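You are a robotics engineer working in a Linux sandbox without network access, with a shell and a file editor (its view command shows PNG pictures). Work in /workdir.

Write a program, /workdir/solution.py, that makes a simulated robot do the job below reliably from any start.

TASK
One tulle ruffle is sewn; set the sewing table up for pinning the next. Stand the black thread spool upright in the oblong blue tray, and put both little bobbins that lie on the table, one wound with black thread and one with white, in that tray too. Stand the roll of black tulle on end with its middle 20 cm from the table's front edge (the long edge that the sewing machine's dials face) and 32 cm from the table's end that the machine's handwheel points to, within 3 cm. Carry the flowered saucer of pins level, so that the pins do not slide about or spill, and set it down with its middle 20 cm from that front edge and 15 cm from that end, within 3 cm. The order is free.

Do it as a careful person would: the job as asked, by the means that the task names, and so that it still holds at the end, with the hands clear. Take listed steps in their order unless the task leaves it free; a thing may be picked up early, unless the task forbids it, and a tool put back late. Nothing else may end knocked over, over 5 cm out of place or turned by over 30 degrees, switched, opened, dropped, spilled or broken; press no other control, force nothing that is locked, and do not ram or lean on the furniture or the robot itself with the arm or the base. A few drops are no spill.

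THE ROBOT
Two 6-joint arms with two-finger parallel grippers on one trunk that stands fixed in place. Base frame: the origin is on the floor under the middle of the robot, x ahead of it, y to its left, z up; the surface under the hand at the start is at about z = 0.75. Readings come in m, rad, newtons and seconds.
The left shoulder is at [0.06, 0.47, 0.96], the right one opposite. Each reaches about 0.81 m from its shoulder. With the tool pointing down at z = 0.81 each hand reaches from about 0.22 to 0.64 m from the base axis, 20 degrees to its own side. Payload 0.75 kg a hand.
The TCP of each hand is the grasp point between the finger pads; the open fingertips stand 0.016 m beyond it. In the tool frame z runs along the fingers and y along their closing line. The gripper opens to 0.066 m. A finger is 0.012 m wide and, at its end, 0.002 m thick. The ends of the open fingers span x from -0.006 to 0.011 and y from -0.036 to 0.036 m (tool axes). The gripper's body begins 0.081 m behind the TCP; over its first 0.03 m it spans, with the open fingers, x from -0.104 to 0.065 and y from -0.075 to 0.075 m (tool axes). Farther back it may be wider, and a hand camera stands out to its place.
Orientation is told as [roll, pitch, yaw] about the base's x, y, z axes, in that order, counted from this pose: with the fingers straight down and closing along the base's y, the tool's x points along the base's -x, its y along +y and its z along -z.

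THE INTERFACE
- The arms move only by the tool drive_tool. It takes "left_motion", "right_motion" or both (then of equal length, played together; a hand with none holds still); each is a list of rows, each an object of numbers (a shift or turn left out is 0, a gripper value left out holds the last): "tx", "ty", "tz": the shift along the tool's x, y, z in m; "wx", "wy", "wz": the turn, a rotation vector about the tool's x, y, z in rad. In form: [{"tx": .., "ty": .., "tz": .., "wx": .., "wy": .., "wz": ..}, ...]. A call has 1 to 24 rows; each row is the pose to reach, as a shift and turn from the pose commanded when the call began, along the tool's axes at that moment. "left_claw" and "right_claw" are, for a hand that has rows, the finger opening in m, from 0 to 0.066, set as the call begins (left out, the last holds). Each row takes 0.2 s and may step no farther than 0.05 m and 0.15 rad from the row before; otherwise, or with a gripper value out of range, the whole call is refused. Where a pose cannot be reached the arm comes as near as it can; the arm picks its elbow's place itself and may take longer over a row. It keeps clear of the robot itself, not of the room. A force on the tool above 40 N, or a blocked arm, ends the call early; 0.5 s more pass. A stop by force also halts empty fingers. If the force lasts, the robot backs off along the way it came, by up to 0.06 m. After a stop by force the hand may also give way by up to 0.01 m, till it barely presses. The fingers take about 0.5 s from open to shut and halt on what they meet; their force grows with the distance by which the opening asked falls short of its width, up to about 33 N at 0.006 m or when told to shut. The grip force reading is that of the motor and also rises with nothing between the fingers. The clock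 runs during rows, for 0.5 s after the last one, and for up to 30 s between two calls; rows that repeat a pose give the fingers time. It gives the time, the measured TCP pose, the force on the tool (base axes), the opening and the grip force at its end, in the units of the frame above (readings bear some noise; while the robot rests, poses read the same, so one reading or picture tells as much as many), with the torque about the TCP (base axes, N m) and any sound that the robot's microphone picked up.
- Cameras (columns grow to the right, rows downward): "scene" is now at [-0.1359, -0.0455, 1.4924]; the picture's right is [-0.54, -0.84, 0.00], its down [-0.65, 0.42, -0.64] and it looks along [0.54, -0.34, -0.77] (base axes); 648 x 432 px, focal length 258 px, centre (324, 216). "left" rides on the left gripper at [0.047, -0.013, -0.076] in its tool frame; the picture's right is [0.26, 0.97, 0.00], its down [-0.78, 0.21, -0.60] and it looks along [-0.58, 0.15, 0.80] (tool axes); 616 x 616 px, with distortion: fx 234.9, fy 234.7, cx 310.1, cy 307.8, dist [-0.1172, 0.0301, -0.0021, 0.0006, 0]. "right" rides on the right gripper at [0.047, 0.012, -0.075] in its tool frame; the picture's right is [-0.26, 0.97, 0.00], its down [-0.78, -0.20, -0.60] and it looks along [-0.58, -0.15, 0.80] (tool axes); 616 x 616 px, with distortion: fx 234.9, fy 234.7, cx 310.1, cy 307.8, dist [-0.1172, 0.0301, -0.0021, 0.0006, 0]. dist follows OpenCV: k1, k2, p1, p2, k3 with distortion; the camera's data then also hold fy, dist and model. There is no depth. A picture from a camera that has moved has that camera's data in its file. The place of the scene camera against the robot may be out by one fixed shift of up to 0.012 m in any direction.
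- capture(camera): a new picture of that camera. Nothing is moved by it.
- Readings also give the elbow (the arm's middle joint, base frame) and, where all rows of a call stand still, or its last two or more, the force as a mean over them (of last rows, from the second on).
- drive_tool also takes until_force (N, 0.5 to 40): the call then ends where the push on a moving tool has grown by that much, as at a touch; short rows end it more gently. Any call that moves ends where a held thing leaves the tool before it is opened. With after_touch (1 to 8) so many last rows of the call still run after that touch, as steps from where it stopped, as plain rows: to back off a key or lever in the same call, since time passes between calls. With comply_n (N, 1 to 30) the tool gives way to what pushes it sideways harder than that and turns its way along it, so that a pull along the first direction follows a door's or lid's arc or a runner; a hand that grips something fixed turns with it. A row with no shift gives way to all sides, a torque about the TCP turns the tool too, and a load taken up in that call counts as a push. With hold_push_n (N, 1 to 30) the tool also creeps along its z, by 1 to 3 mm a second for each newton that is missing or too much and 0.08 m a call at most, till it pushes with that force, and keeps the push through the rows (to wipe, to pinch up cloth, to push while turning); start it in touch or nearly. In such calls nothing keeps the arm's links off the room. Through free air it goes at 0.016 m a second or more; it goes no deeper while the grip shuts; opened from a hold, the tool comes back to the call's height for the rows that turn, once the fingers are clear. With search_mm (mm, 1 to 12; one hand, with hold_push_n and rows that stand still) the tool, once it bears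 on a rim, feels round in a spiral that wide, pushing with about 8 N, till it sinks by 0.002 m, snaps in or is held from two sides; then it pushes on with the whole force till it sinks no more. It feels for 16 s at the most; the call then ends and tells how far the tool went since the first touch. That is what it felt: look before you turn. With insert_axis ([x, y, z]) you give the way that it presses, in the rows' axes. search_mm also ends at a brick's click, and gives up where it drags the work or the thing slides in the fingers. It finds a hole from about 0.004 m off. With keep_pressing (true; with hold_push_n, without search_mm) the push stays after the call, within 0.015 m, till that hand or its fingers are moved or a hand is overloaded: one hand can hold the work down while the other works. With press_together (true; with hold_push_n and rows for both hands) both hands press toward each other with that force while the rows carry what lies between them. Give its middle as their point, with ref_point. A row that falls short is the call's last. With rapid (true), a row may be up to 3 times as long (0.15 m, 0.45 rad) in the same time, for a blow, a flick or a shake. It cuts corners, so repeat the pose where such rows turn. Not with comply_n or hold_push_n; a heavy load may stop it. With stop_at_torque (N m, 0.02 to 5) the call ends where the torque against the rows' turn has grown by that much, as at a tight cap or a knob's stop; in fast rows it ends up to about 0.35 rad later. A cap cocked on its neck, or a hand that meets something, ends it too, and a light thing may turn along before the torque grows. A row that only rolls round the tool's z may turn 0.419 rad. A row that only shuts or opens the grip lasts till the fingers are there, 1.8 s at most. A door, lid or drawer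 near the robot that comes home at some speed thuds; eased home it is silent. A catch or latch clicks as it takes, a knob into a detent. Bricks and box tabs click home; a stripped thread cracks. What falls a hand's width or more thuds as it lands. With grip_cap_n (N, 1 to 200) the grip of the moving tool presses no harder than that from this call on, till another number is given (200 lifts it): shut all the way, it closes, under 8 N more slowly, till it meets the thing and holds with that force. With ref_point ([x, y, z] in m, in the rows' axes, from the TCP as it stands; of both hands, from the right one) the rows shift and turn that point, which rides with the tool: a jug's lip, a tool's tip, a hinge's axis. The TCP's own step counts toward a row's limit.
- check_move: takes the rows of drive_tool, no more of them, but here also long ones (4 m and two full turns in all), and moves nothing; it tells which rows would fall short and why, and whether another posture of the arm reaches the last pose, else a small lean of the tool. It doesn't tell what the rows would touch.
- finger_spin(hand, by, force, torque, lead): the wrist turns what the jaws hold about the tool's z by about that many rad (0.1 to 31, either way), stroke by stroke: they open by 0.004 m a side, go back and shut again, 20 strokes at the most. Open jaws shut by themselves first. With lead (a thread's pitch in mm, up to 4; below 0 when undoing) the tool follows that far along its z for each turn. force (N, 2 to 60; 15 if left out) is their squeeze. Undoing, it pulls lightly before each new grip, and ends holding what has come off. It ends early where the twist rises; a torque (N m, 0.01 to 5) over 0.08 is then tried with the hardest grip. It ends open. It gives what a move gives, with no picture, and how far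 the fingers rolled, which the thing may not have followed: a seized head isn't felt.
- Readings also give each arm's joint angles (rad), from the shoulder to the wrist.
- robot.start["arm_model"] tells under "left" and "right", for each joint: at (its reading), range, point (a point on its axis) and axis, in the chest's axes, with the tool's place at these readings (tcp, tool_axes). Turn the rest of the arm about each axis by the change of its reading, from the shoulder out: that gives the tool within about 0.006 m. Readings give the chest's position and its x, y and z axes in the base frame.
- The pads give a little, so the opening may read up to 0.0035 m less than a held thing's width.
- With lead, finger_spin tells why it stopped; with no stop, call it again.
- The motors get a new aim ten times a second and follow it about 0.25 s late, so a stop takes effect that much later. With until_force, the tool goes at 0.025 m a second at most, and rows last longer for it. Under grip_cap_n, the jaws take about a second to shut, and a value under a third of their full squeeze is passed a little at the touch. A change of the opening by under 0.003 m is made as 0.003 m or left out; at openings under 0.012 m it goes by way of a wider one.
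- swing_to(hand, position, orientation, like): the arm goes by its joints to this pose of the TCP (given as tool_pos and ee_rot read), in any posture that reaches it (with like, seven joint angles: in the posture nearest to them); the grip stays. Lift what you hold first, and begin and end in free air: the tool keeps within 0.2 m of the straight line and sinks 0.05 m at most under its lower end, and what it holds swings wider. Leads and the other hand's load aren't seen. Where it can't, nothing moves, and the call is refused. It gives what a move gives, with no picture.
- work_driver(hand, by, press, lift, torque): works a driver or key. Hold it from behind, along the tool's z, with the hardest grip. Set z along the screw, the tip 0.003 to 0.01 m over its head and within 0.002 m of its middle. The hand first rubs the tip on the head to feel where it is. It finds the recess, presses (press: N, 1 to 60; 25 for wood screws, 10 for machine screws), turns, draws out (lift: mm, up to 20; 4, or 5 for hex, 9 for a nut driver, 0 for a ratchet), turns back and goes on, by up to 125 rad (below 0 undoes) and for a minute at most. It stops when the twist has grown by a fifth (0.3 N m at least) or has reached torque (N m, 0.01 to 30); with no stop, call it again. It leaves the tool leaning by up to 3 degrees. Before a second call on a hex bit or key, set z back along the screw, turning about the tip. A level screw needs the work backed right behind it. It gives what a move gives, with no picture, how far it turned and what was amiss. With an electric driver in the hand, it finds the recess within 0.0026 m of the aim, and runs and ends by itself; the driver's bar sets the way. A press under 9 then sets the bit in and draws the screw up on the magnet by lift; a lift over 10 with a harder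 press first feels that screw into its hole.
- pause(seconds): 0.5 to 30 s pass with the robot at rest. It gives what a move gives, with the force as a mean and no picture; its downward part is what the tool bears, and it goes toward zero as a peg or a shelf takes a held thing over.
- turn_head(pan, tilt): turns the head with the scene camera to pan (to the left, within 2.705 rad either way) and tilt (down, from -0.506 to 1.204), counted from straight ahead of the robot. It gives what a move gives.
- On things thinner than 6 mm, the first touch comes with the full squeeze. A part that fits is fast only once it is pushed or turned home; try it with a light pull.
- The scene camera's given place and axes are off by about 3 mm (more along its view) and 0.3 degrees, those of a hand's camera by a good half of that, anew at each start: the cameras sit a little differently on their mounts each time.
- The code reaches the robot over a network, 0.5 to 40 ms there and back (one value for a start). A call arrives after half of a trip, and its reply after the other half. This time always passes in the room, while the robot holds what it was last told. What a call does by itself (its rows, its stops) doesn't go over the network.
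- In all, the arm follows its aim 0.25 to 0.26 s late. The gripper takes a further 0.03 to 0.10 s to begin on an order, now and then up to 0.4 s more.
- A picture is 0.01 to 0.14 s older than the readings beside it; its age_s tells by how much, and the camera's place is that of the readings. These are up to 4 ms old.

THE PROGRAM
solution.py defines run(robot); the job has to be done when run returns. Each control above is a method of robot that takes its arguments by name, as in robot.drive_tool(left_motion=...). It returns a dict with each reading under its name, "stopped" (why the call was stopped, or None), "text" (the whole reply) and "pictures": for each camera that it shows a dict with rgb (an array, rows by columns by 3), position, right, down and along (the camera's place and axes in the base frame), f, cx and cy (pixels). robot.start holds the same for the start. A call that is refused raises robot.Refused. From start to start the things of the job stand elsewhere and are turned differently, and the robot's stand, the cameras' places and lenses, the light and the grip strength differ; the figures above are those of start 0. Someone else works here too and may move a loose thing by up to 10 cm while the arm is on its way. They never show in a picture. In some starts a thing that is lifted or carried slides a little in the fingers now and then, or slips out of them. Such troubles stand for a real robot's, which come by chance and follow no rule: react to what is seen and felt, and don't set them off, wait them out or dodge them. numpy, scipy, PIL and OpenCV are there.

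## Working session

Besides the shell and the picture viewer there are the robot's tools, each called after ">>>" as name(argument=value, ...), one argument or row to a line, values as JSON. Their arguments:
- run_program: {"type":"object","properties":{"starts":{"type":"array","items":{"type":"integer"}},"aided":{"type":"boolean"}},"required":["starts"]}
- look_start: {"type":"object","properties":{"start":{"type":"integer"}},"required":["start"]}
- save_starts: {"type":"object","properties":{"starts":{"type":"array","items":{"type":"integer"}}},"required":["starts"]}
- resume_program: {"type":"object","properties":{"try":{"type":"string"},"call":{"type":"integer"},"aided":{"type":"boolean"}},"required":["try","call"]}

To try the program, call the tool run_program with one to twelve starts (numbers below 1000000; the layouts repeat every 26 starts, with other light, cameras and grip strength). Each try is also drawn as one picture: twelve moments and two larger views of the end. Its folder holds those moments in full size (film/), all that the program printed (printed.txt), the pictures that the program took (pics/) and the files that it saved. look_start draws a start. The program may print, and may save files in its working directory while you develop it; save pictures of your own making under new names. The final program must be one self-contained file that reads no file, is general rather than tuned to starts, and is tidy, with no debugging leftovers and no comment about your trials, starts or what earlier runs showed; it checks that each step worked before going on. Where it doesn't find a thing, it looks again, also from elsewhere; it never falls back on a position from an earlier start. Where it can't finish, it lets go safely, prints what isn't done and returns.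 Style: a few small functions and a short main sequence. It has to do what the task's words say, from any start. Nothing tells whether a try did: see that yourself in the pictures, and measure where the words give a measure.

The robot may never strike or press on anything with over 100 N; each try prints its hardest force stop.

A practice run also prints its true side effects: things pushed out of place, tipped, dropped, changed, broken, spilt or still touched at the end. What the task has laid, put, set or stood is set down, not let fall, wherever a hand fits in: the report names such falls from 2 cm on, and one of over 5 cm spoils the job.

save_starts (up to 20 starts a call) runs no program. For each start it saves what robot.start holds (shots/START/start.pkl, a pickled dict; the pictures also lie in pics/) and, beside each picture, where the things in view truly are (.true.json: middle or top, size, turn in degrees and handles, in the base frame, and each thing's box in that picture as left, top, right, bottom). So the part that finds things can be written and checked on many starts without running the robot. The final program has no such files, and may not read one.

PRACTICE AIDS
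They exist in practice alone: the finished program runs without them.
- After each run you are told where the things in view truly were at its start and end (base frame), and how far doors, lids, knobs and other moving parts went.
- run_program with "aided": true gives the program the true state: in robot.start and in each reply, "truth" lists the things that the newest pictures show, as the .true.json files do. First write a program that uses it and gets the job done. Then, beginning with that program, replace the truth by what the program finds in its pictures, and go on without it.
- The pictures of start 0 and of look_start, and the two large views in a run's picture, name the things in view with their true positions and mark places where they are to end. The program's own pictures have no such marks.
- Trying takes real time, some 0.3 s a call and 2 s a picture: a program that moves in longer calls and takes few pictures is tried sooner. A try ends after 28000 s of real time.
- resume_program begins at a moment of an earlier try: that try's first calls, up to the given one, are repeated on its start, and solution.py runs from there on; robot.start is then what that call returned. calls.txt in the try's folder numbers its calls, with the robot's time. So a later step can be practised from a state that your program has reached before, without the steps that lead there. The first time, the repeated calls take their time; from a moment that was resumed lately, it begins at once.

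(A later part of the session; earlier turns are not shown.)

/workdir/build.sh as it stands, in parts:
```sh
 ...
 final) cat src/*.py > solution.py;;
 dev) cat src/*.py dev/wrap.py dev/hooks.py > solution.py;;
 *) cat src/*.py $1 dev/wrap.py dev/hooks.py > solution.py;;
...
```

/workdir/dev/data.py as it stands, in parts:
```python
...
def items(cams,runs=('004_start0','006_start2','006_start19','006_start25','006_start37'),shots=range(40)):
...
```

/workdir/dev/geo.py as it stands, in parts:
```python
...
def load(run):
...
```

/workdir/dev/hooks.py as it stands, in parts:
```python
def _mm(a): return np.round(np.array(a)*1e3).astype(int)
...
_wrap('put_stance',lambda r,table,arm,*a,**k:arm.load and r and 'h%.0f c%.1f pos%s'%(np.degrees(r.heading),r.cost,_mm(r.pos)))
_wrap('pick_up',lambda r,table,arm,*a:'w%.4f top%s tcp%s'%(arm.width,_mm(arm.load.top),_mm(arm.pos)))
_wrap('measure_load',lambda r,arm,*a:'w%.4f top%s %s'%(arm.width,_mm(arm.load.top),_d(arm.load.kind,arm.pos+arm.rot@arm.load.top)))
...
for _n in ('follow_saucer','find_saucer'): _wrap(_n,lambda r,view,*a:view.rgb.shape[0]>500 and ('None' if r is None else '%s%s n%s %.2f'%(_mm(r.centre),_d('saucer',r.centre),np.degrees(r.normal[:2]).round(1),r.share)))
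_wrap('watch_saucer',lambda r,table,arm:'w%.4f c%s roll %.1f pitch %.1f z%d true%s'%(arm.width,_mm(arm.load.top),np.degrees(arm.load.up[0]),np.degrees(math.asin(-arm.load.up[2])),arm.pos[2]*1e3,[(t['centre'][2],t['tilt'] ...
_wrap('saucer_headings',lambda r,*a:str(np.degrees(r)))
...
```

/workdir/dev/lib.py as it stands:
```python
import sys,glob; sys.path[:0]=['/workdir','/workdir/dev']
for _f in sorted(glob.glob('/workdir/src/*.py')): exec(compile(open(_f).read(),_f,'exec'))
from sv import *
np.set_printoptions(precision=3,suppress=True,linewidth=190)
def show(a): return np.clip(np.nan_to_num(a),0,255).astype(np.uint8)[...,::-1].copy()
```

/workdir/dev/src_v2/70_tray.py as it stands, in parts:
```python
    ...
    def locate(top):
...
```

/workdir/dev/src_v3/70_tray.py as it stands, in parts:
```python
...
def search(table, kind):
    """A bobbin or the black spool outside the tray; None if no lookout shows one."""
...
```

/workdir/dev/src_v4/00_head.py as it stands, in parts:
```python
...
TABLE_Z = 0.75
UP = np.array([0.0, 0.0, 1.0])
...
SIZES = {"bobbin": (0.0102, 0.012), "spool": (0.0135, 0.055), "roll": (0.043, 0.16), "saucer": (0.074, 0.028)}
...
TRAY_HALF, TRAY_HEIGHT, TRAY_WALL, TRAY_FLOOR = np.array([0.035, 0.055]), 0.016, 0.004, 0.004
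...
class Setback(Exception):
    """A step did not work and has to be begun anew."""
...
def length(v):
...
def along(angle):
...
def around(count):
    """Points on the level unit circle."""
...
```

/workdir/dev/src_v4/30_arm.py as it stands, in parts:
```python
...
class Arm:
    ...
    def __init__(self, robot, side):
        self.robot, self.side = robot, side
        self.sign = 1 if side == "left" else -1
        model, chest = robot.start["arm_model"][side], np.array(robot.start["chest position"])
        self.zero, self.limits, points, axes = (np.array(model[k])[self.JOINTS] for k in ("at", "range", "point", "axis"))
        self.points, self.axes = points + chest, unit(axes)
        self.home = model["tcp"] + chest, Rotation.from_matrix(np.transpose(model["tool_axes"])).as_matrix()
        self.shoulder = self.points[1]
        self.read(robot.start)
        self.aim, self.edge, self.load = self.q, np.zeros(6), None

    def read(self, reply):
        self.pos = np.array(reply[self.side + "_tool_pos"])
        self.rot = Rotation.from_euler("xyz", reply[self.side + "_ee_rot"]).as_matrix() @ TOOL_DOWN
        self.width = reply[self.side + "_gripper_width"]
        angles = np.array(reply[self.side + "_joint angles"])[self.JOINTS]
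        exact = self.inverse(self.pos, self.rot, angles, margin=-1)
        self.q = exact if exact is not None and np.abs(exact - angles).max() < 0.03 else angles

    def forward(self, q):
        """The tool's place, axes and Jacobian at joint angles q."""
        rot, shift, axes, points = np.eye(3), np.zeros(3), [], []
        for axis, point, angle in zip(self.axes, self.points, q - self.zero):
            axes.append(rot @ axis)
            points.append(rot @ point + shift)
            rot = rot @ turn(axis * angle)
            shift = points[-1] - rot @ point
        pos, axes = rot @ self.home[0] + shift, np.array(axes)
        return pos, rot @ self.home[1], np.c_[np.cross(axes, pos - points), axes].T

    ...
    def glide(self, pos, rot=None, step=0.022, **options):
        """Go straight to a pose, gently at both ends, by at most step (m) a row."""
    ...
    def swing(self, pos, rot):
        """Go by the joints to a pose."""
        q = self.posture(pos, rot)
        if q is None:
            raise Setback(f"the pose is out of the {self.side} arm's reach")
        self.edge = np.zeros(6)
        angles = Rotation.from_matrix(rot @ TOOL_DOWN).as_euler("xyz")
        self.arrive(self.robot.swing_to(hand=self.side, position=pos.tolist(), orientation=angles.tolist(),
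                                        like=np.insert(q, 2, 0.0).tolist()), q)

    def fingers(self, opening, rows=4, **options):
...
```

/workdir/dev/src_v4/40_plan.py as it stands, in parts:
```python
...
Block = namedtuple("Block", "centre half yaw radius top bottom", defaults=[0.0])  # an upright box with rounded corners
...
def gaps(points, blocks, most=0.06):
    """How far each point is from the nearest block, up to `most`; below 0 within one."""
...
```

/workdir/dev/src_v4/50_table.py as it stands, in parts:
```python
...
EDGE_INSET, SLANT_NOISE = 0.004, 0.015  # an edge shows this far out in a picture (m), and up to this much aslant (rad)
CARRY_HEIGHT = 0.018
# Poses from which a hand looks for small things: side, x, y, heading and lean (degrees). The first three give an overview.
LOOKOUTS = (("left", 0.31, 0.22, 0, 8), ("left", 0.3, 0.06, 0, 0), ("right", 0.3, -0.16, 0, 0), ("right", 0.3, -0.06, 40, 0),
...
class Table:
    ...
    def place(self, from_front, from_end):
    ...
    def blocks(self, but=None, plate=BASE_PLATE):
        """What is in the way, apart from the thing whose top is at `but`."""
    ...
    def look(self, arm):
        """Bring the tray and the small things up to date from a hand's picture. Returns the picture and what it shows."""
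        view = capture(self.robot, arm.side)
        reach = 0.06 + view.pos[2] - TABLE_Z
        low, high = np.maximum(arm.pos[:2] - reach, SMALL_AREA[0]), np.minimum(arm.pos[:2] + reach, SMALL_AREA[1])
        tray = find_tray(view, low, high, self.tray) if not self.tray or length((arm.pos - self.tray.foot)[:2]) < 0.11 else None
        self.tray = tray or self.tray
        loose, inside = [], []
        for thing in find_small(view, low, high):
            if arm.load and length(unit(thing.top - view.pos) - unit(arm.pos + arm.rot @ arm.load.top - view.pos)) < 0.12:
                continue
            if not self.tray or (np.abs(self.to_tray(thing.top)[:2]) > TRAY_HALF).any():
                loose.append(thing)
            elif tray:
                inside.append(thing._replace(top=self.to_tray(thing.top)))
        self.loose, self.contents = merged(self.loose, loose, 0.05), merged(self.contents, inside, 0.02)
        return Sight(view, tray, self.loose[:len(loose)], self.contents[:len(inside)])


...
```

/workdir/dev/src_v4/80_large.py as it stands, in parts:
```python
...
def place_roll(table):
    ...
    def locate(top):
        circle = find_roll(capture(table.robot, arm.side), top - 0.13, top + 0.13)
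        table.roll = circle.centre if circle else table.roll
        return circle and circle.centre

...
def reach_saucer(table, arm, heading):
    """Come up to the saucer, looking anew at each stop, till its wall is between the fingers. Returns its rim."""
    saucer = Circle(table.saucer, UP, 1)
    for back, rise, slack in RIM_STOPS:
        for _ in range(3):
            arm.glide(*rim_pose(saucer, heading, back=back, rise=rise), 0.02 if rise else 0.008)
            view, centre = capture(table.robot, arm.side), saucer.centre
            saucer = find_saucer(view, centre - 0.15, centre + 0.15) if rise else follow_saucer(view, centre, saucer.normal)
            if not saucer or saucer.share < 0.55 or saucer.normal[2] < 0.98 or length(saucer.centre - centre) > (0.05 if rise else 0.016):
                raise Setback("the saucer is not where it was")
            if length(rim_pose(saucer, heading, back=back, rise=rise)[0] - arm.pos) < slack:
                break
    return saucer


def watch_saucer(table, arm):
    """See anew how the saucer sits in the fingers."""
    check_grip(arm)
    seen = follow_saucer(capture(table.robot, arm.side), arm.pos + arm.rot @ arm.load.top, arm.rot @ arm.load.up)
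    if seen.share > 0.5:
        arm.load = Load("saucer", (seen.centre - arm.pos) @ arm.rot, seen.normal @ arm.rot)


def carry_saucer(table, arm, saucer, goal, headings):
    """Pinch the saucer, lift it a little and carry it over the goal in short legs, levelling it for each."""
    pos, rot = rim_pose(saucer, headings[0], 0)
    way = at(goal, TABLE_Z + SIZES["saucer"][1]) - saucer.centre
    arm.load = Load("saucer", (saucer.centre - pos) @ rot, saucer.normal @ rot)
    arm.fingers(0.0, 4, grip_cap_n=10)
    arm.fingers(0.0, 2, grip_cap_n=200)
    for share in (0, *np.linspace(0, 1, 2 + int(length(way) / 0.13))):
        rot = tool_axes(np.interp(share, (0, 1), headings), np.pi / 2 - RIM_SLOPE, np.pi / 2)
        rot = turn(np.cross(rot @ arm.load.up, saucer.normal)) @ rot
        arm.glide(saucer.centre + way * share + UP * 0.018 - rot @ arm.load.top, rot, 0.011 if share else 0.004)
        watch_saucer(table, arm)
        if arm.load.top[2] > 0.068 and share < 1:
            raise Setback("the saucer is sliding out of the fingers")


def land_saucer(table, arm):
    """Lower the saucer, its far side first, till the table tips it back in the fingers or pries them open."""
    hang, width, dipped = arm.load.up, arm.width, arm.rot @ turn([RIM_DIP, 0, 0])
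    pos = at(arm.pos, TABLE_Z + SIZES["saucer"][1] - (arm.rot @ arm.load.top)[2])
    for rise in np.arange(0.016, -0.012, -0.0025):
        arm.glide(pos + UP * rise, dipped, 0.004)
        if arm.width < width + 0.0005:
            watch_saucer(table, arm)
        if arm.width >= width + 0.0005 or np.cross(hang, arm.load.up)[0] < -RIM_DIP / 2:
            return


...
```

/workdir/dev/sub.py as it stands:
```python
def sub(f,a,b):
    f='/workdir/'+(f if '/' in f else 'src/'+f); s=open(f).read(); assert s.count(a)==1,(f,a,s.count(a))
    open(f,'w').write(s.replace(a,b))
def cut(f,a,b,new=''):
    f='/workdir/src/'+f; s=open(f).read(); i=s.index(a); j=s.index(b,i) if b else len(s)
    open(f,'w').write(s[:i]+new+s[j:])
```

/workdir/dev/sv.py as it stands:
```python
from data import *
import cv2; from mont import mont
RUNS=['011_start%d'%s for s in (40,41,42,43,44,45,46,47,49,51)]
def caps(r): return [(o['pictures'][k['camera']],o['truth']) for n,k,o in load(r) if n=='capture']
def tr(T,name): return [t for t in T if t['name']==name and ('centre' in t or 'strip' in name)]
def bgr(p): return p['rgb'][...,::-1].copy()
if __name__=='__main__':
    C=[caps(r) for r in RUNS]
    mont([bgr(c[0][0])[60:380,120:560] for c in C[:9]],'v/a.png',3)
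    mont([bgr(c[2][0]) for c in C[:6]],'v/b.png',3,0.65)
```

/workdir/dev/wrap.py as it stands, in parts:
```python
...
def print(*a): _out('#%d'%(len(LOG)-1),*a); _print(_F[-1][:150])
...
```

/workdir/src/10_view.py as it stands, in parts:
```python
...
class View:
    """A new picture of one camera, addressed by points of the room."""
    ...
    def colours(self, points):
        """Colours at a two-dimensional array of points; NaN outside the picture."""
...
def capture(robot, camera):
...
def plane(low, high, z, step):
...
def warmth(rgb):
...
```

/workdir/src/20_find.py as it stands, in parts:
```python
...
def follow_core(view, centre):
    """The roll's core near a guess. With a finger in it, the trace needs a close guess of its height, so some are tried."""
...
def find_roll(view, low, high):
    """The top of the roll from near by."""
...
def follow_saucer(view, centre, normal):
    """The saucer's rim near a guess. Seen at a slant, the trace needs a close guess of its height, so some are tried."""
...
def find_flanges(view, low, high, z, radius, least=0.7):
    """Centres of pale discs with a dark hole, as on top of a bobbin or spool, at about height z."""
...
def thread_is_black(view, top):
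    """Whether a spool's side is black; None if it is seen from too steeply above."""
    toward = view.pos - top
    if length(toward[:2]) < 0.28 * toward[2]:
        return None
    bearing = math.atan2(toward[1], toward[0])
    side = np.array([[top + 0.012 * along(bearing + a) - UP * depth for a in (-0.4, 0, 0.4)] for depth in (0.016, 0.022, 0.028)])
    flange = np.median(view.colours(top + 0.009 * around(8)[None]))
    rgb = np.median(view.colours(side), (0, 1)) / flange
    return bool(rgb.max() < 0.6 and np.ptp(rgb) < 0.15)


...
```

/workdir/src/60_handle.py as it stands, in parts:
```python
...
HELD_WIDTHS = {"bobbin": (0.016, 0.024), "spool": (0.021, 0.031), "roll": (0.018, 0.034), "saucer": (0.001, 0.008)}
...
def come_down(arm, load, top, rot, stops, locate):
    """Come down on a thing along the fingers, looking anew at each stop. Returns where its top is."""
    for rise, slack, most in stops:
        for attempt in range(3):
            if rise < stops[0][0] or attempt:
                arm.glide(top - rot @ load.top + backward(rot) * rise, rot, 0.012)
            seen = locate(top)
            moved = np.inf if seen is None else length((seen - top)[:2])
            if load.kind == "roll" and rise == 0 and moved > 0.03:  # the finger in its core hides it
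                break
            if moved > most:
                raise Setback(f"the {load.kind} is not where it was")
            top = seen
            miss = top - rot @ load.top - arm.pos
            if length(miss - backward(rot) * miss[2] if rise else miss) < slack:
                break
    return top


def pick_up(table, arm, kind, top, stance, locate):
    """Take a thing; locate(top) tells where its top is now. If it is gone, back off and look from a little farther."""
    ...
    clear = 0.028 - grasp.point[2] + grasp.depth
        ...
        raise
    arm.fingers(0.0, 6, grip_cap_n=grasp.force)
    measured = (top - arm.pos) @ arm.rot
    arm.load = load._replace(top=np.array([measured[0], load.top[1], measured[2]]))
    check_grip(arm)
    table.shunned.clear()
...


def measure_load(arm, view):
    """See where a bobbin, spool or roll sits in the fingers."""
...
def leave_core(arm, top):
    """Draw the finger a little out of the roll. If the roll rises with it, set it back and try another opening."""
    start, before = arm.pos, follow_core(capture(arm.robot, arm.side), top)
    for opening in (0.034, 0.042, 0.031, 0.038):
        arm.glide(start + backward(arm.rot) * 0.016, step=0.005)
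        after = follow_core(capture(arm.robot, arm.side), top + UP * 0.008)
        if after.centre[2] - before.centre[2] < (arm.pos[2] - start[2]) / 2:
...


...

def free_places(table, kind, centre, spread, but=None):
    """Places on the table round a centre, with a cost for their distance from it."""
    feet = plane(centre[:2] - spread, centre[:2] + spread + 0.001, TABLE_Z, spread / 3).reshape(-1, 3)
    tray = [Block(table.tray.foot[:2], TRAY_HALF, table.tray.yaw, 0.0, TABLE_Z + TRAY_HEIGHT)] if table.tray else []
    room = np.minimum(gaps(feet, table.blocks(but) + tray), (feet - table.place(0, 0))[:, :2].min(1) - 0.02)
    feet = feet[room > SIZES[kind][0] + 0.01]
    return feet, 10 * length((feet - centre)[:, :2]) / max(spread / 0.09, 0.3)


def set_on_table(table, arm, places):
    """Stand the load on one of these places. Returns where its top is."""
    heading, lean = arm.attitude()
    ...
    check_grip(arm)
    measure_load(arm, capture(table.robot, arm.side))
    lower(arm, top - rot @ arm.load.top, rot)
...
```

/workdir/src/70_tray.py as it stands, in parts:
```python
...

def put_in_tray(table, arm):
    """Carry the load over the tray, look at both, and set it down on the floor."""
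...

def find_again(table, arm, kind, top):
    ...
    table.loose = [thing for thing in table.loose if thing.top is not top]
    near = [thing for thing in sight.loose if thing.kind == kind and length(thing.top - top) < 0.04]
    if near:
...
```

```bash
cd /workdir && cat > dev/t40.py <<'E'
# z errors (mm) by arm: at picks (P), at the set-down (M), roll (R), saucer at the pick (S) and on landing (L)
import re,glob,sys,numpy as np
E=r'e\[\s*(-?\d+)\s+(-?\d+)\s+(-?\d+)\]'
pm=[];sl=[]
for f in sorted(glob.glob('/workdir/runs/0*/trace.txt')):
    name=f.split('/')[-2]
    if name[:3] not in sys.argv[1:]: continue
    out=[]; last=None; side=None; R=S=None; Ls=[]; carry=False; P=None; pr=None
    for l in open(f):
        m=re.match(r'#\S+ look (\w) tcp\[\s*(\d+)\s+(-?\d+)\s+(\d+)\]',l)
        if m:
            side=m[1]; tcp=np.array([int(m[2]),int(m[3])])
            for t in re.finditer(r'[bs][KY]?\[\s*(\d+)\s+(-?\d+)\s+\d+\]'+E,l.split('|')[1]):
                if np.hypot(*(tcp-[int(t[1]),int(t[2])]))<35 and int(m[4])<850: last=int(t[5])
        elif 'find_roll' in l and re.search(E,l): R=last=int(re.search(E,l)[3]); side='R'
        elif 'pick_up' in l: out.append('%s P%s'%(side,last)); P=last; pr=last if side=='r' else pr; got=False
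        elif ('measure_load' in l) and re.search(E,l) and not got: out.append('M'+re.search(E,l)[3]+' |'); got=True; pm.append((P,int(re.search(E,l)[3])))
        elif 'follow_saucer' in l and re.search(E,l):
            z=int(re.search(E,l)[3])
            if carry: Ls.append(z)
            else: S=z
        elif 'saucer_headings' in l and S is not None: carry=True
    print(name.ljust(13),' '.join(out),'S',S,'L',Ls[-4:-3])
    if S is not None and len(Ls)>4 and R is not None: sl.append((R,S,Ls[-4]))
pm=np.array([p for p in pm if p[0] is not None]); print('M sd',pm[:,1].mean(),pm[:,1].std(),'M-P',(pm[:,1]-pm[:,0]).mean(),(pm[:,1]-pm[:,0]).std(),np.abs(pm[:,1]-pm[:,0]).max())
sl=np.array(sl); print('L',sl[:,2].mean(),sl[:,2].std(),'L-R',(sl[:,2]-sl[:,0]).mean(),(sl[:,2]-sl[:,0]).std(),'L-S',(sl[:,2]-sl[:,1]).mean(),(sl[:,2]-sl[:,1]).std(),'S',sl[:,1].mean(),sl[:,1].std())
E
python3 dev/t40.py 020 025 032 033
```

```text
020_start102  r P1 M2 | r P0 M1 | l P5 M4 | R P-1 S 7 L [9]
020_start77   l P8 M8 | R P3 S 6 L [4]
020_start78   r P-1 M-2 | l P0 M0 | l P-1 M0 | R P-1 S 2 L [-5]
020_start80   r P-4 M-4 | r P-2 M-2 | l P7 M7 | R P-3 S 0 L [-1]
020_start81   l P6 M4 | r P1 l P5 M3 | l P4 M4 | S 2 L [8]
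020_start82   l P-1 M-3 | r P1 M1 | l P-1 M-2 | R P1 S 1 L [-2]
020_start83   l P0 M1 | l P0 M0 | l P2 M2 | R P-5 S -2 L [-2]
020_start85   l P0 M1 | l P2 M2 | l P1 M2 | R P-3 R P-3 S 2 L [7]
020_start87   r P0 M-2 | l P2 M1 | l P1 M1 | R P1 S -2 L [-5]
020_start88   l P3 M2 | r P0 M-1 | l P2 M1 | R P-1 S -2 L [2]
020_start94   l P-1 M1 | l P1 M0 | l P-3 M-2 | R P-1 S 1 L [1]
020_start98   l P2 M0 | l P2 M2 | l P3 M3 | R P2 S 2 L [3]
025_start103  r P2 M2 | r P3 M3 | l P9 M9 | R P1 S 5 L [5]
025_start104  l P1 M1 | r P3 M1 | l P0 M1 | R P4 S 3 L [2]
025_start107  l P7 M3 | r P1 l P6 M3 | l P5 M5 | R P-1 S 1 L [5]
025_start111  l P1 M0 | r P1 l P1 M2 | l P2 M2 | R P-3 R P-2 S 1 L [10]
025_start113  r P-3 M-4 | l P4 M4 | l P4 M4 | R P-2 S -3 L [-2]
025_start117  r P-3 l P3 M1 | l P1 M4 | l P3 M2 | R P-3 S -8 L [-6]
025_start120  l P0 M0 | l P-1 M0 | l P1 M0 | R P-1 S 3 L [4]
025_start122  l P-1 M-1 | l P0 M0 | l P1 M0 | R P1 S -3 L [-3]
025_start123  r P-3 M-4 | r P-2 M-5 | l P2 M1 | R P-2 S -9 L [-9]
025_start125  l P0 M1 | l P-1 M-1 | l P1 M1 | R P-2 S 5 L [-3]
025_start127  r P1 M2 | r P0 M1 | l P0 M-1 | R P1 S 12 L [8]
025_start128  r P-1 M-1 | r P-2 M-3 | l P2 M2 | R P-5 S 1 L [1]
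032_start131  l P3 M2 | l P2 M0 | l P2 M1 | R P4 S -4 L [-4]
032_start132  r P1 M-2 | r P0 M0 | l P7 M8 | R P-1 S 2 L [0]
032_start134  l P3 M2 | r P1 M1 | l P4 M2 | R P11 S 3 L [-2]
032_start135  l P-3 M-2 | l P-3 M0 | l P-1 M-2 | R P-4 S -1 L [1]
032_start136  r P-3 r P-2 M-3 | l P1 M-3 | l P2 M0 | R P-3 R P-4 S -6 L [-8]
032_start138  l P0 M0 | r P3 M2 | l P1 M0 | R P1 R P0 R P0 S -4 L [-3]
032_start140  r P-1 M-3 | r P-2 l P3 M2 | l P2 M2 | R P-2 S -3 L [-1]
032_start141  l P0 M1 | l P-2 M1 | l P0 M-1 | R P-1 S 6 L [2]
032_start142  l P-1 M-1 | l P-1 M1 | l P-2 M-1 | R P-2 R P-2 S 4 L [9]
032_start144  r P-1 M-1 | r P-1 M-2 | l P1 M0 | R P-2 S 1 L [3]
032_start145  r P-5 M-10 | r P-2 M-9 | l P1 M0 | R P-5 S -3 L [9]
032_start147  l P3 M3 | r P0 l P2 M3 | l P1 M2 | R P-1 S 10 L [-1]
033_start136  r P-3 M-3 | r P-2 M-1 | l P1 M-1 | R P-3 M-2 | S -5 L [-6]
033_start138  l P-1 M0 | r P3 M1 | l P2 M0 | R P1 M2 | S -4 L [-4]
033_start142  r P-1 M-2 | l P-1 M0 | l P-2 M-1 | R P-2 M-2 | S 4 L [9]
033_start150  l P1 M0 | l P3 M4 | l P2 M3 | R P3 M2 | S 2 L [3]
033_start152  l P4 M7 | r P0 M1 | l P2 M2 | l P2 M2 | R P0 M0 | S -4 L [-8]
033_start153  l P-2 M-1 | r P1 M1 | l P0 M-1 | R P2 M2 | S 10 L [6]
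033_start154  r P-1 M1 | r P-1 M-2 | l P2 M3 | R P-3 M-2 | S 3 L [4]
033_start155  r P3 M4 | l P16 M12 | l P10 M10 | R P1 M2 | S 5 L [3]
033_start156  r P2 M0 | l P0 M0 | l P-1 M0 | R P2 M1 | S 4 L [1]
033_start159  l P8 M4 | r P2 M2 | l P7 M5 | l P6 M7 | R P0 M0 | S 2 L [6]
033_start163  l P-3 M-3 | r P-1 M-3 | l P-2 M-3 | l P-2 M-2 | R P-6 M-8 | R P-5 M-4 | S 0 L [10]
033_start165  r P-3 M-3 | l P2 M2 | l P2 M2 | R P-2 M-2 | S -4 L [-7]
M sd 0.6265822784810127 3.032491095325797 M-P -0.34810126582278483 1.4622992784032451 7
L 1.1041666666666667 5.248966498802936 L-R 1.6875 6.0627147728279835 L-S 0.20833333333333334 4.296114200323616 S 0.8958333333333334 4.459258081664358
```

```bash
cd /workdir && grep -v "follow_saucer\|watch_saucer\|find_saucer" runs/033_start163/trace.txt | cut -c1-200 | sed -n 18,62p
```

```text
#48-47 plan_transfer bobbin left h24 l-16 c3.0 tot9.2 end[387  76 766]
#48-47 plan_transfer bobbin right h20 l-16 c0.9 tot2.4 end[260 -40 762]
#48-47 plan_transfer bobbin left h3 l0 c3.7 tot6.2 end[399  79 766]
#51 look l tcp[251 -44 831] tray None | b[230 -21 763]e[3 7 1] | in 
#54 look l tcp[279 -33 864] tray None | b[229 -19 765]e[2 9 3] | in 
#54 Setback: the bobbin is not where it was
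#56 look l tcp[388  74 880] tray [369  79 750]e[-3  9  0] | sK[410 236 807]e[6 2 3] | in b[ -1 -31  16]
#57-56 plan_transfer bobbin left h-11 l-8 c3.3 tot7.5 end[399  78 766]
#57-56 plan_transfer bobbin right h-15 l-16 c1.1 tot2.4 end[300   0 762]
#57-56 plan_transfer bobbin left h-27 l8 c0.3 tot2.7 end[399  78 766]
#60 look l tcp[243 -23 834] tray None | b[230 -19 762]e[3 9 0] | in 
#62 look l tcp[239 -21 791] tray None | b[230 -79 757]e[ 3  7 -5] | in 
#65 look l tcp[275 -28 866] tray None | b[227 -75 763]e[ 0 11  1] | in 
#65 Setback: the bobbin is not where it was
#67 look l tcp[388  74 878] tray [369  79 750]e[-3  9  0] | sK[410 237 807]e[6 3 2] | in b[ -1 -31  16]
#68-67 plan_transfer bobbin left h-145 l24 c6.7 tot12.3 end[390  67 766]
#68-67 plan_transfer bobbin right h-17 l-16 c3.1 tot4.4 end[300   0 762]
#68-67 plan_transfer bobbin left h-51 l8 c0.5 tot2.9 end[399  78 766]
#73 look r tcp[253 -83 834] tray None | b[ 234 -101  761]e[  7 -15  -1] | in 
#75 look r tcp[ 259 -109  832] tray None | b[ 230 -102  759]e[  3 -16  -3] | in 
#77 look r tcp[ 245 -106  789] tray None | b[229 -98 759]e[  2 -12  -3] | in 
#79 look r tcp[ 237 -101  766] tray None | b[230 -96 759]e[  3 -10  -3] | in 
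#80 Setback: the bobbin is not in the fingers
#87 look l tcp[387  72 878] tray [369  79 750]e[-3  9  0] | sK[410 236 807]e[6 2 3] | in b[ -1 -31  16]
#88-87 plan_transfer bobbin left h-121 l24 c13.0 tot18.3 end[399  75 766]
#88-87 plan_transfer bobbin right h30 l-16 c3.2 tot4.6 end[260 -40 762]
#88-87 plan_transfer bobbin left h-117 l16 c2.8 tot6.8 end[399  78 766]
#93 look r tcp[254 -84 833] tray None | b[ 235 -104  763]e[  9 -14   1] | in 
#95 look r tcp[247 -96 792] tray None | b[ 233 -102  762]e[  7 -12   0] | in 
#97 look r tcp[239 -98 768] tray None | b[ 232 -100  761]e[  6 -10  -1] | in 
#88-98 pick_up w0.0200 top[4 0 7] tcp[238 -99 767]
#100-99 put_stance h-7 c1.2 pos[265 -41 768]
#102-101 measure_load w0.0200 top[4 0 8] e[  4 -10  -3]T2
#102-106 lower off[ 0  2 -3]
#114 look l tcp[387  72 879] tray [370  78 750]e[-2  8  0] | sK[410 237 807]e[6 3 2] | in b[ -1 -32  16]
#115-114 plan_transfer bobbin left h3 l0 c3.5 tot6.1 end[400  77 766]
#115-114 plan_transfer bobbin right h17 l-8 c0.3 tot1.0 end[260 -40 762]
#115-114 plan_transfer bobbin left h3 l0 c4.4 tot7.0 end[400  77 766]
#118 look l tcp[263 -38 831] tray None | b[260 -21 761]e[ 4  8 -1] | in 
#120 look l tcp[267 -20 835] tray None | b[259 -20 761]e[ 3  9 -1] | in 
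#122 look l tcp[264 -21 792] tray None | b[261 -21 760]e[ 5  8 -2] | in 
#124 look l tcp[265 -18 767] tray None | b[261 -22 759]e[ 5  7 -3] | in 
#126 look l tcp[268 -23 767] tray None | b[261 -22 760]e[ 5  7 -2] | in 
#115-127 pick_up w0.0186 top[6 0 7] tcp[268 -25 767]
#129-128 put_stance h-4 c2.6 pos[406  77 773]
```

```bash
cd /workdir && python3 - <<'E'
import sys; sys.path[:0]=['/workdir','/workdir/dev']
from lib import *
L=load('033_start163')
for i in range(76,86):
    n,k,o=L[i]; print(i,n,{a:b for a,b in k.items() if 'motion' not in a},o.get('right_tool_pos'),o.get('right_gripper_width'),o.get('right_finger_force'),[(t['centre'],t['tilt']) for t in o.get('truth',[]) if t['name']=='wound bobbin' and 'centre' in t])
print(L[80][2]['text'][:600])
E
SC=0.7 COLS=3 python3 dev/pv.py 033_start163 77 79 97
```

```text
76 drive_tool {} [0.2447, -0.1055, 0.7887] 0.038 0.1 [([0.338, 0.072, 0.76], 0), ([0.227, -0.086, 0.756], 0)]
77 capture {'camera': 'right'} [0.2447, -0.1055, 0.7887] 0.038 0.1 [([0.338, 0.072, 0.76], 0), ([0.227, -0.086, 0.756], 0)]
78 drive_tool {} [0.2367, -0.1012, 0.7657] 0.038 0.0 [([0.338, 0.072, 0.76], 0), ([0.227, -0.086, 0.756], 0)]
79 capture {'camera': 'right'} [0.2367, -0.1012, 0.7657] 0.038 0.0 [([0.338, 0.072, 0.76], 0), ([0.227, -0.086, 0.756], 0)]
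80 drive_tool {'grip_cap_n': 7, 'right_claw': 0.0} [0.2356, -0.1053, 0.7654] 0.0284 5.9 [([0.338, 0.072, 0.76], 0), ([0.226, -0.089, 0.756], 0)]
81 drive_tool {'right_claw': 0.029} [0.2356, -0.1053, 0.7654] 0.0284 5.2 [([0.338, 0.072, 0.76], 0), ([0.226, -0.089, 0.756], 0)]
82 drive_tool {} [0.2537, -0.1051, 0.8232] 0.0296 0.0 [([0.338, 0.072, 0.76], 0), ([0.226, -0.09, 0.756], 0)]
83 drive_tool {} [0.2539, -0.1063, 0.8596] 0.0296 0.2 [([0.338, 0.072, 0.76], 0), ([0.226, -0.09, 0.756], 0)]
84 drive_tool {} [0.2508, -0.5589, 1.0215] 0.0296 0.0 [([0.338, 0.072, 0.76], 0), ([0.226, -0.09, 0.756], 0)]
85 drive_tool {} [0.2512, -0.5591, 1.0219] 0.0296 0.0 [([0.338, 0.072, 0.76], 0), ([0.226, -0.09, 0.756], 0)]
clock: 161.0
left_tool_pos: [0.2505, 0.5596, 1.0227]
left_ee_rot: [-0.002, -0.003, 0.441]
left_wrist_force: [-2.2, -1.7, -0.5]
left_mean force: [-2.6, -1.9, -0.71]
left_ft_torque: [-0.01, -0.04, 0.05]
left_gripper_width: 0.0661
left_finger_force: 0.0
left_joint angles: [-0.44, -0.49, 0.0, 2.161, 0.002, 1.468, 0.0]
left_elbow: [-0.02, 0.432, 1.2529]
right_tool_pos: [0.2356, -0.1053, 0.7654]
right_ee_rot: [-0.018, 0.283, -0.302]
right_wrist_force: [-2.2, -11.1, 15.9]
right_mean force: [-0.53, -7.91, 15.4]
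right_ft_torque: [-0.21, 0.08, -0.11]
right_gripper_width: 0.0284
right_finger_force: 5.9
r
```

View /workdir/v/a.png

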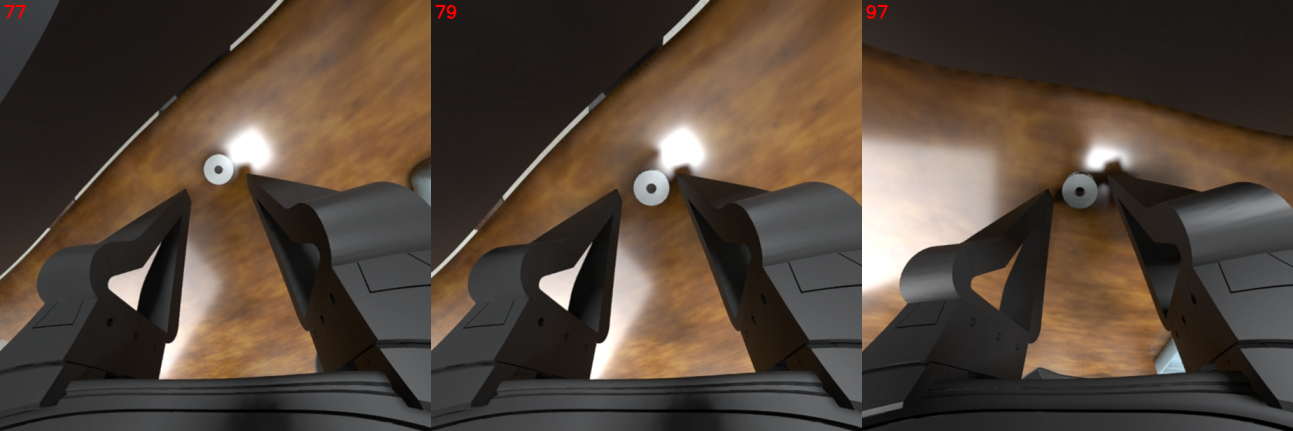

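```bash
cd /workdir && SC=0.7 COLS=3 python3 dev/pv.py 033_start155 83 112 126 129 168 171
```

```text
(no output)
```

View /workdir/v/a.png

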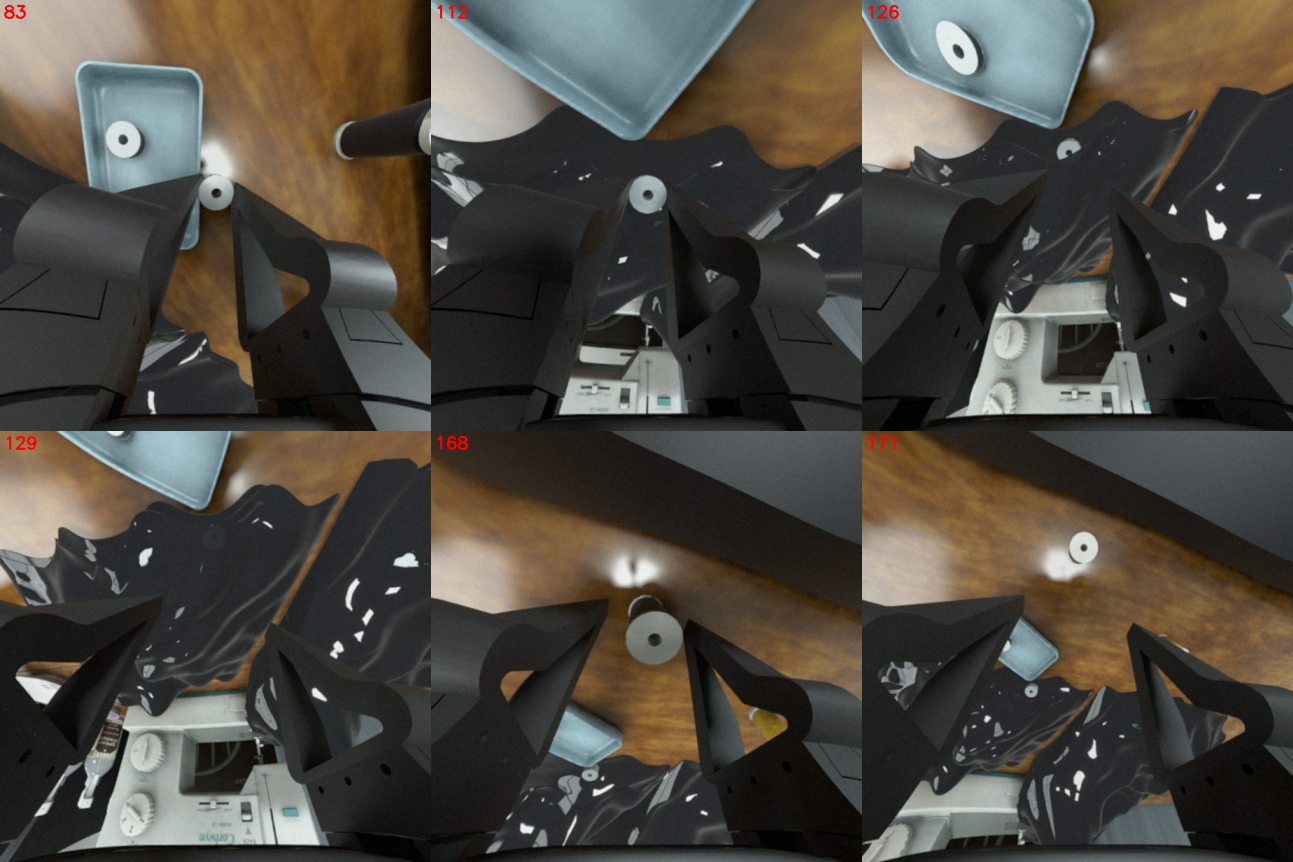

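```bash
cd /workdir && cat > dev/t41.py <<'E'
# colour of spool sides over all hand pictures: black vs yellow
from lib import *
import os
rows=[]
for run in sorted(glob.glob('/workdir/runs/033*')+glob.glob('/workdir/runs/032*')):
    L=load(os.path.basename(run))
    for i,(n,k,o) in enumerate(L):
        if n!='capture' or k['camera']=='scene': continue
        S=[t for t in o.get('truth',[]) if t['name']=='thread spool' and 'centre' in t]
        if not S: continue
        view=None
        for t in S:
            c=np.array(t['centre']); view=view or View(o['pictures'][k['camera']])
            if length((c-view.pos)[:2])>0.25: continue
            for top in find_flanges(view,c-0.035,c+0.035,0.805,0.0135)[:1]:
                toward=view.pos-top
                if length(toward[:2])<0.28*toward[2]: continue
                bearing=math.atan2(toward[1],toward[0])
                side=np.array([[top+0.012*along(bearing+a)-UP*d for a in (-.4,0,.4)] for d in (.016,.022,.028)])
                fl=np.median(view.colours(top+0.009*around(8)[None])); rgb=np.median(view.colours(side),(0,1))
                rows.append((abs(t['yaw']+90)<1.5 and abs(c[2]-.777)<.002 and c[1]>0.19 and round(c[0]*100) in (31,36,41),fl,*rgb,int(run[-3:]),i))
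    del L
R=np.array(rows,float); np.save('/tmp/sp.npy',R)
for y in (0,1):
    r=R[R[:,0]==y]; r=r[~np.isnan(r).any(1)]; q=r[:,2:5]/r[:,1:2]
    print('yellow' if y else 'black',len(r))
    for name,v in (('max',q.max(1)),('ptp',np.ptp(q,axis=1)),('warm',warmth(r[:,2:5])),('absmax',r[:,2:5].max(1))):
        print('  ',name,np.percentile(v,[0,1,5,50,95,99,100]))
    bad=(q.max(1)<.6)&(np.ptp(q,axis=1)<.15); print(r[bad==y][:14])
E
cd dev && time python3 t41.py
```

```text
black 355
   max [0.113 0.127 0.152 0.238 0.386 0.43  0.486]
   ptp [0.003 0.005 0.007 0.023 0.053 0.075 0.159]
   warm [-0.052 -0.037 -0.028  0.016  0.069  0.121  0.206]
   absmax [ 26.517  27.692  31.857  54.993  81.555  99.753 112.012]
[[  0.    114.571  31.475  22.42   14.15  155.    168.   ]
 [  0.    117.692  30.165  19.339  11.464 155.    209.   ]]
yellow 125
   max [0.482 0.497 0.508 0.635 0.771 0.788 0.79 ]
   ptp [0.276 0.286 0.296 0.454 0.526 0.559 0.57 ]
   warm [0.223 0.231 0.238 0.304 0.333 0.339 0.342]
   absmax [111.813 112.324 116.358 151.544 188.968 198.322 198.974]
[]
real	1m26.896s
user	1m19.952s
sys	0m2.104s
```

```bash
cd /workdir && cp -r src dev/src_v5 && grep -n "capture(" src/*.py && python3 - <<'E'
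import sys; sys.path[:0]=['/workdir/dev']
from sub import *
sub('20_find.py','np.ptp(rgb) < 0.15','np.ptp(rgb) < 0.21')
# arm: height calibration
sub('30_arm.py','''        self.shoulder = self.points[1]
''','''        self.shoulder = self.points[1]
        self.sag = 0.0  # how much lower the hand truly is than it reads
''')
sub('30_arm.py','''np.array(reply[self.side + "_tool_pos"])''','''np.array(reply[self.side + "_tool_pos"]) - UP * self.sag''')
sub('30_arm.py','''    def forward(self, q):''','''    def view(self):
        view = capture(self.robot, self.side)
        view.pos -= UP * self.sag
        return view

    def calibrate(self, seen, z):
        """Take a point that the hand has just seen from near by to be at height z, and correct both by that."""
        change = np.clip(self.sag + seen[2] - z, -0.02, 0.02) - self.sag
        self.sag += change
        self.pos = self.pos - UP * change
        seen[2] -= change

    def forward(self, q):''')
sub('30_arm.py','rot, shift, axes, points = np.eye(3), np.zeros(3), [], []','rot, shift, axes, points = np.eye(3), -UP * self.sag, [], []')
sub('30_arm.py','position=pos.tolist(), orientation=angles.tolist(),\n                                        like','position=(pos + UP * self.sag).tolist(), orientation=angles.tolist(),\n                                        like')
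sub('50_table.py','view = capture(self.robot, arm.side)','view = arm.view()')
sub('60_handle.py','''            top = seen
''','''            top = seen
            arm.calibrate(top, TABLE_Z + SIZES[load.kind][1])
''')
sub('60_handle.py','follow_core(capture(arm.robot, arm.side), top)\n','follow_core(arm.view(), top)\n')
sub('60_handle.py','follow_core(capture(arm.robot, arm.side), top + UP','follow_core(arm.view(), top + UP')
sub('60_handle.py','measure_load(arm, capture(table.robot, arm.side))','measure_load(arm, arm.view())')
sub('70_tray.py','measure_load(arm, capture(table.robot, arm.side))','measure_load(arm, arm.view())')
sub('80_large.py','find_roll(capture(table.robot, arm.side),','find_roll(arm.view(),')
sub('80_large.py','view, centre = capture(table.robot, arm.side), saucer.centre','view, centre = arm.view(), saucer.centre')
sub('80_large.py','follow_saucer(capture(table.robot, arm.side),','follow_saucer(arm.view(),')
sub('80_large.py','''                raise Setback("the saucer is not where it was")
''','''                raise Setback("the saucer is not where it was")
            arm.calibrate(saucer.centre, TABLE_Z + SIZES["saucer"][1])
''')
sub('80_large.py','np.arange(0.016, -0.012, -0.0025)','np.arange(0.016, -0.016, -0.0025)')
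s=open('src/80_large.py').read()
for f in ('watch_saucer','land_saucer'):
    s=s.replace(f+'(table, arm)',f+'(arm)')
s=s.replace('carry_saucer(table, arm,','carry_saucer(arm,')
open('src/80_large.py','w').write(s)
sub('60_handle.py','''    arm.fingers(0.0, 6, grip_cap_n=grasp.force)
''','''    arm.fingers(0.0, 6, grip_cap_n=grasp.force)
    if arm.width > HELD_WIDTHS[kind][1]:  # a fingertip drags on the table
        arm.glide(arm.pos + UP * 0.002)
''')
cut('60_handle.py','def free_places','def set_on_table','''def free_places(table, kind, centre, spread, but=None):
    """Places on the bare front of the table round a centre, with a cost for their distance from it."""
    feet = plane(centre[:2] - spread, centre[:2] + spread + 0.001, TABLE_Z, spread / 3).reshape(-1, 3)
    tray = [Block(table.tray.foot[:2], TRAY_HALF, table.tray.yaw, 0.0, TABLE_Z + TRAY_HEIGHT)] if table.tray else []
    inset = feet - table.place(0, 0)
    room = np.minimum(gaps(feet, table.blocks(but) + tray), inset[:, :2].min(1) - 0.02)
    feet = feet[(room > SIZES[kind][0] + 0.01) & (inset[:, 0] < BARE_DEPTH)]
    return feet, 10 * length((feet - centre)[:, :2]) / max(spread / 0.09, 0.3)


''')
sub('50_table.py','CARRY_HEIGHT = 0.018\n','BARE_DEPTH = 0.25  # farther from the front edge lie the cloth and the machine\nCARRY_HEIGHT = 0.018\n')
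sub('dev/hooks.py','lambda r,table,arm:\'w%.4f c%s roll','lambda r,arm:\'w%.4f c%s roll')
sub('dev/hooks.py',"'w%.4f top%s tcp%s'%(arm.width,_mm(arm.load.top),_mm(arm.pos))","'w%.4f top%s tcp%s sag%d'%(arm.width,_mm(arm.load.top),_mm(arm.pos),_mm(arm.sag))")
E
grep -n "capture(" src/*.py; sed -n '/^def come_down/,/^def lower/p' src/60_handle.py
```

```text
src/10_view.py:44:def capture(robot, camera):
src/10_view.py:45:    return View(robot.capture(camera=camera)["pictures"][camera])
src/50_table.py:70:        return capture(self.robot, "scene")
src/50_table.py:74:        view = capture(self.robot, arm.side)
src/60_handle.py:130:    start, before = arm.pos, follow_core(capture(arm.robot, arm.side), top)
src/60_handle.py:133:        after = follow_core(capture(arm.robot, arm.side), top + UP * 0.008)
src/60_handle.py:170:    measure_load(arm, capture(table.robot, arm.side))
src/70_tray.py:58:            measure_load(arm, capture(table.robot, arm.side))
src/80_large.py:26:        circle = find_roll(capture(table.robot, arm.side), top - 0.13, top + 0.13)
src/80_large.py:78:            view, centre = capture(table.robot, arm.side), saucer.centre
src/80_large.py:90:    seen = follow_saucer(capture(table.robot, arm.side), arm.pos + arm.rot @ arm.load.top, arm.rot @ arm.load.up)
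src/10_view.py:44:def capture(robot, camera):
src/10_view.py:45:    return View(robot.capture(camera=camera)["pictures"][camera])
src/30_arm.py:30:        view = capture(self.robot, self.side)
src/50_table.py:71:        return capture(self.robot, "scene")
def come_down(arm, load, top, rot, stops, locate):
    """Come down on a thing along the fingers, looking anew at each stop. Returns where its top is."""
    for rise, slack, most in stops:
        for attempt in range(3):
            if rise < stops[0][0] or attempt:
                arm.glide(top - rot @ load.top + backward(rot) * rise, rot, 0.012)
            seen = locate(top)
            moved = np.inf if seen is None else length((seen - top)[:2])
            if load.kind == "roll" and rise == 0 and moved > 0.03:  # the finger in its core hides it
                break
            if moved > most:
                raise Setback(f"the {load.kind} is not where it was")
            top = seen
            arm.calibrate(top, TABLE_Z + SIZES[load.kind][1])
            miss = top - rot @ load.top - arm.pos
            if length(miss - backward(rot) * miss[2] if rise else miss) < slack:
                break
    return top


def pick_up(table, arm, kind, top, stance, locate):
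    """Take a thing; locate(top) tells where its top is now. If it is gone, back off and look from a little farther."""
    grasp, load, rot = GRASPS[kind], planned_load(kind, stance.lean), tool_axes(stance.heading, stance.lean)
    clear = 0.028 - grasp.point[2] + grasp.depth
    stops = ((clear + 0.045, 0.015, 0.035), (clear, 0.004, 0.012), (0, 0.003, 0.012))  # height, slack, most it may have moved
    above = stance.pos + backward(rot) * stops[0][0]
    table.shunned.append(stance.heading)
    table.move(arm, above, stance.heading, stance.lean)
    arm.fingers(grasp.opening, 2)
    try:
        top = come_down(arm, load, top, rot, stops, locate)
    except Setback:
        arm.glide(arm.pos + backward(rot) * (above[2] - arm.pos[2]), step=0.012)
        arm.glide(arm.pos + 0.03 * (UP + along(stance.heading)), opening=0.066)
        locate(top)
        raise
    arm.fingers(0.0, 6, grip_cap_n=grasp.force)
    if arm.width > HELD_WIDTHS[kind][1]:  # a fingertip drags on the table
        arm.glide(arm.pos + UP * 0.002)
    measured = (top - arm.pos) @ arm.rot
    arm.load = load._replace(top=np.array([measured[0], load.top[1], measured[2]]))
    check_grip(arm)
    table.shunned.clear()
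    return top


def measure_load(arm, view):
    """See where a bobbin, spool or roll sits in the fingers."""
    kind, top = arm.load.kind, arm.pos + arm.rot @ arm.load.top
    if kind == "roll":
        seen = [circle.centre for circle in [follow_core(view, top)] if circle.share > 0.5]
    else:
        seen = find_flanges(view, top - 0.02, top + 0.02, top[2], SIZES[kind][0])
    if seen:
        arm.load = arm.load._replace(top=(seen[0] - arm.pos) @ arm.rot)


def lower(arm, pos, rot):
```

```bash
cd /workdir && python3 - <<'E'
import sys; sys.path[:0]=['/workdir/dev']
from sub import *
sub('60_handle.py','''            seen = locate(top)
            moved = np.inf if seen is None else length((seen - top)[:2])
            if load.kind == "roll" and rise == 0 and moved > 0.03:  # the finger in its core hides it
                break
            if moved > most:
''','''            seen = top if load.kind == "roll" and not rise else locate(top)  # a finger in the roll's core hides it
            if seen is None or length((seen - top)[:2]) > most:
''')
sub('70_tray.py','length(thing.top - top) < 0.04]','length((thing.top - top)[:2]) < 0.04]')
E
./build.sh dev
```

```text
(no output)
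```

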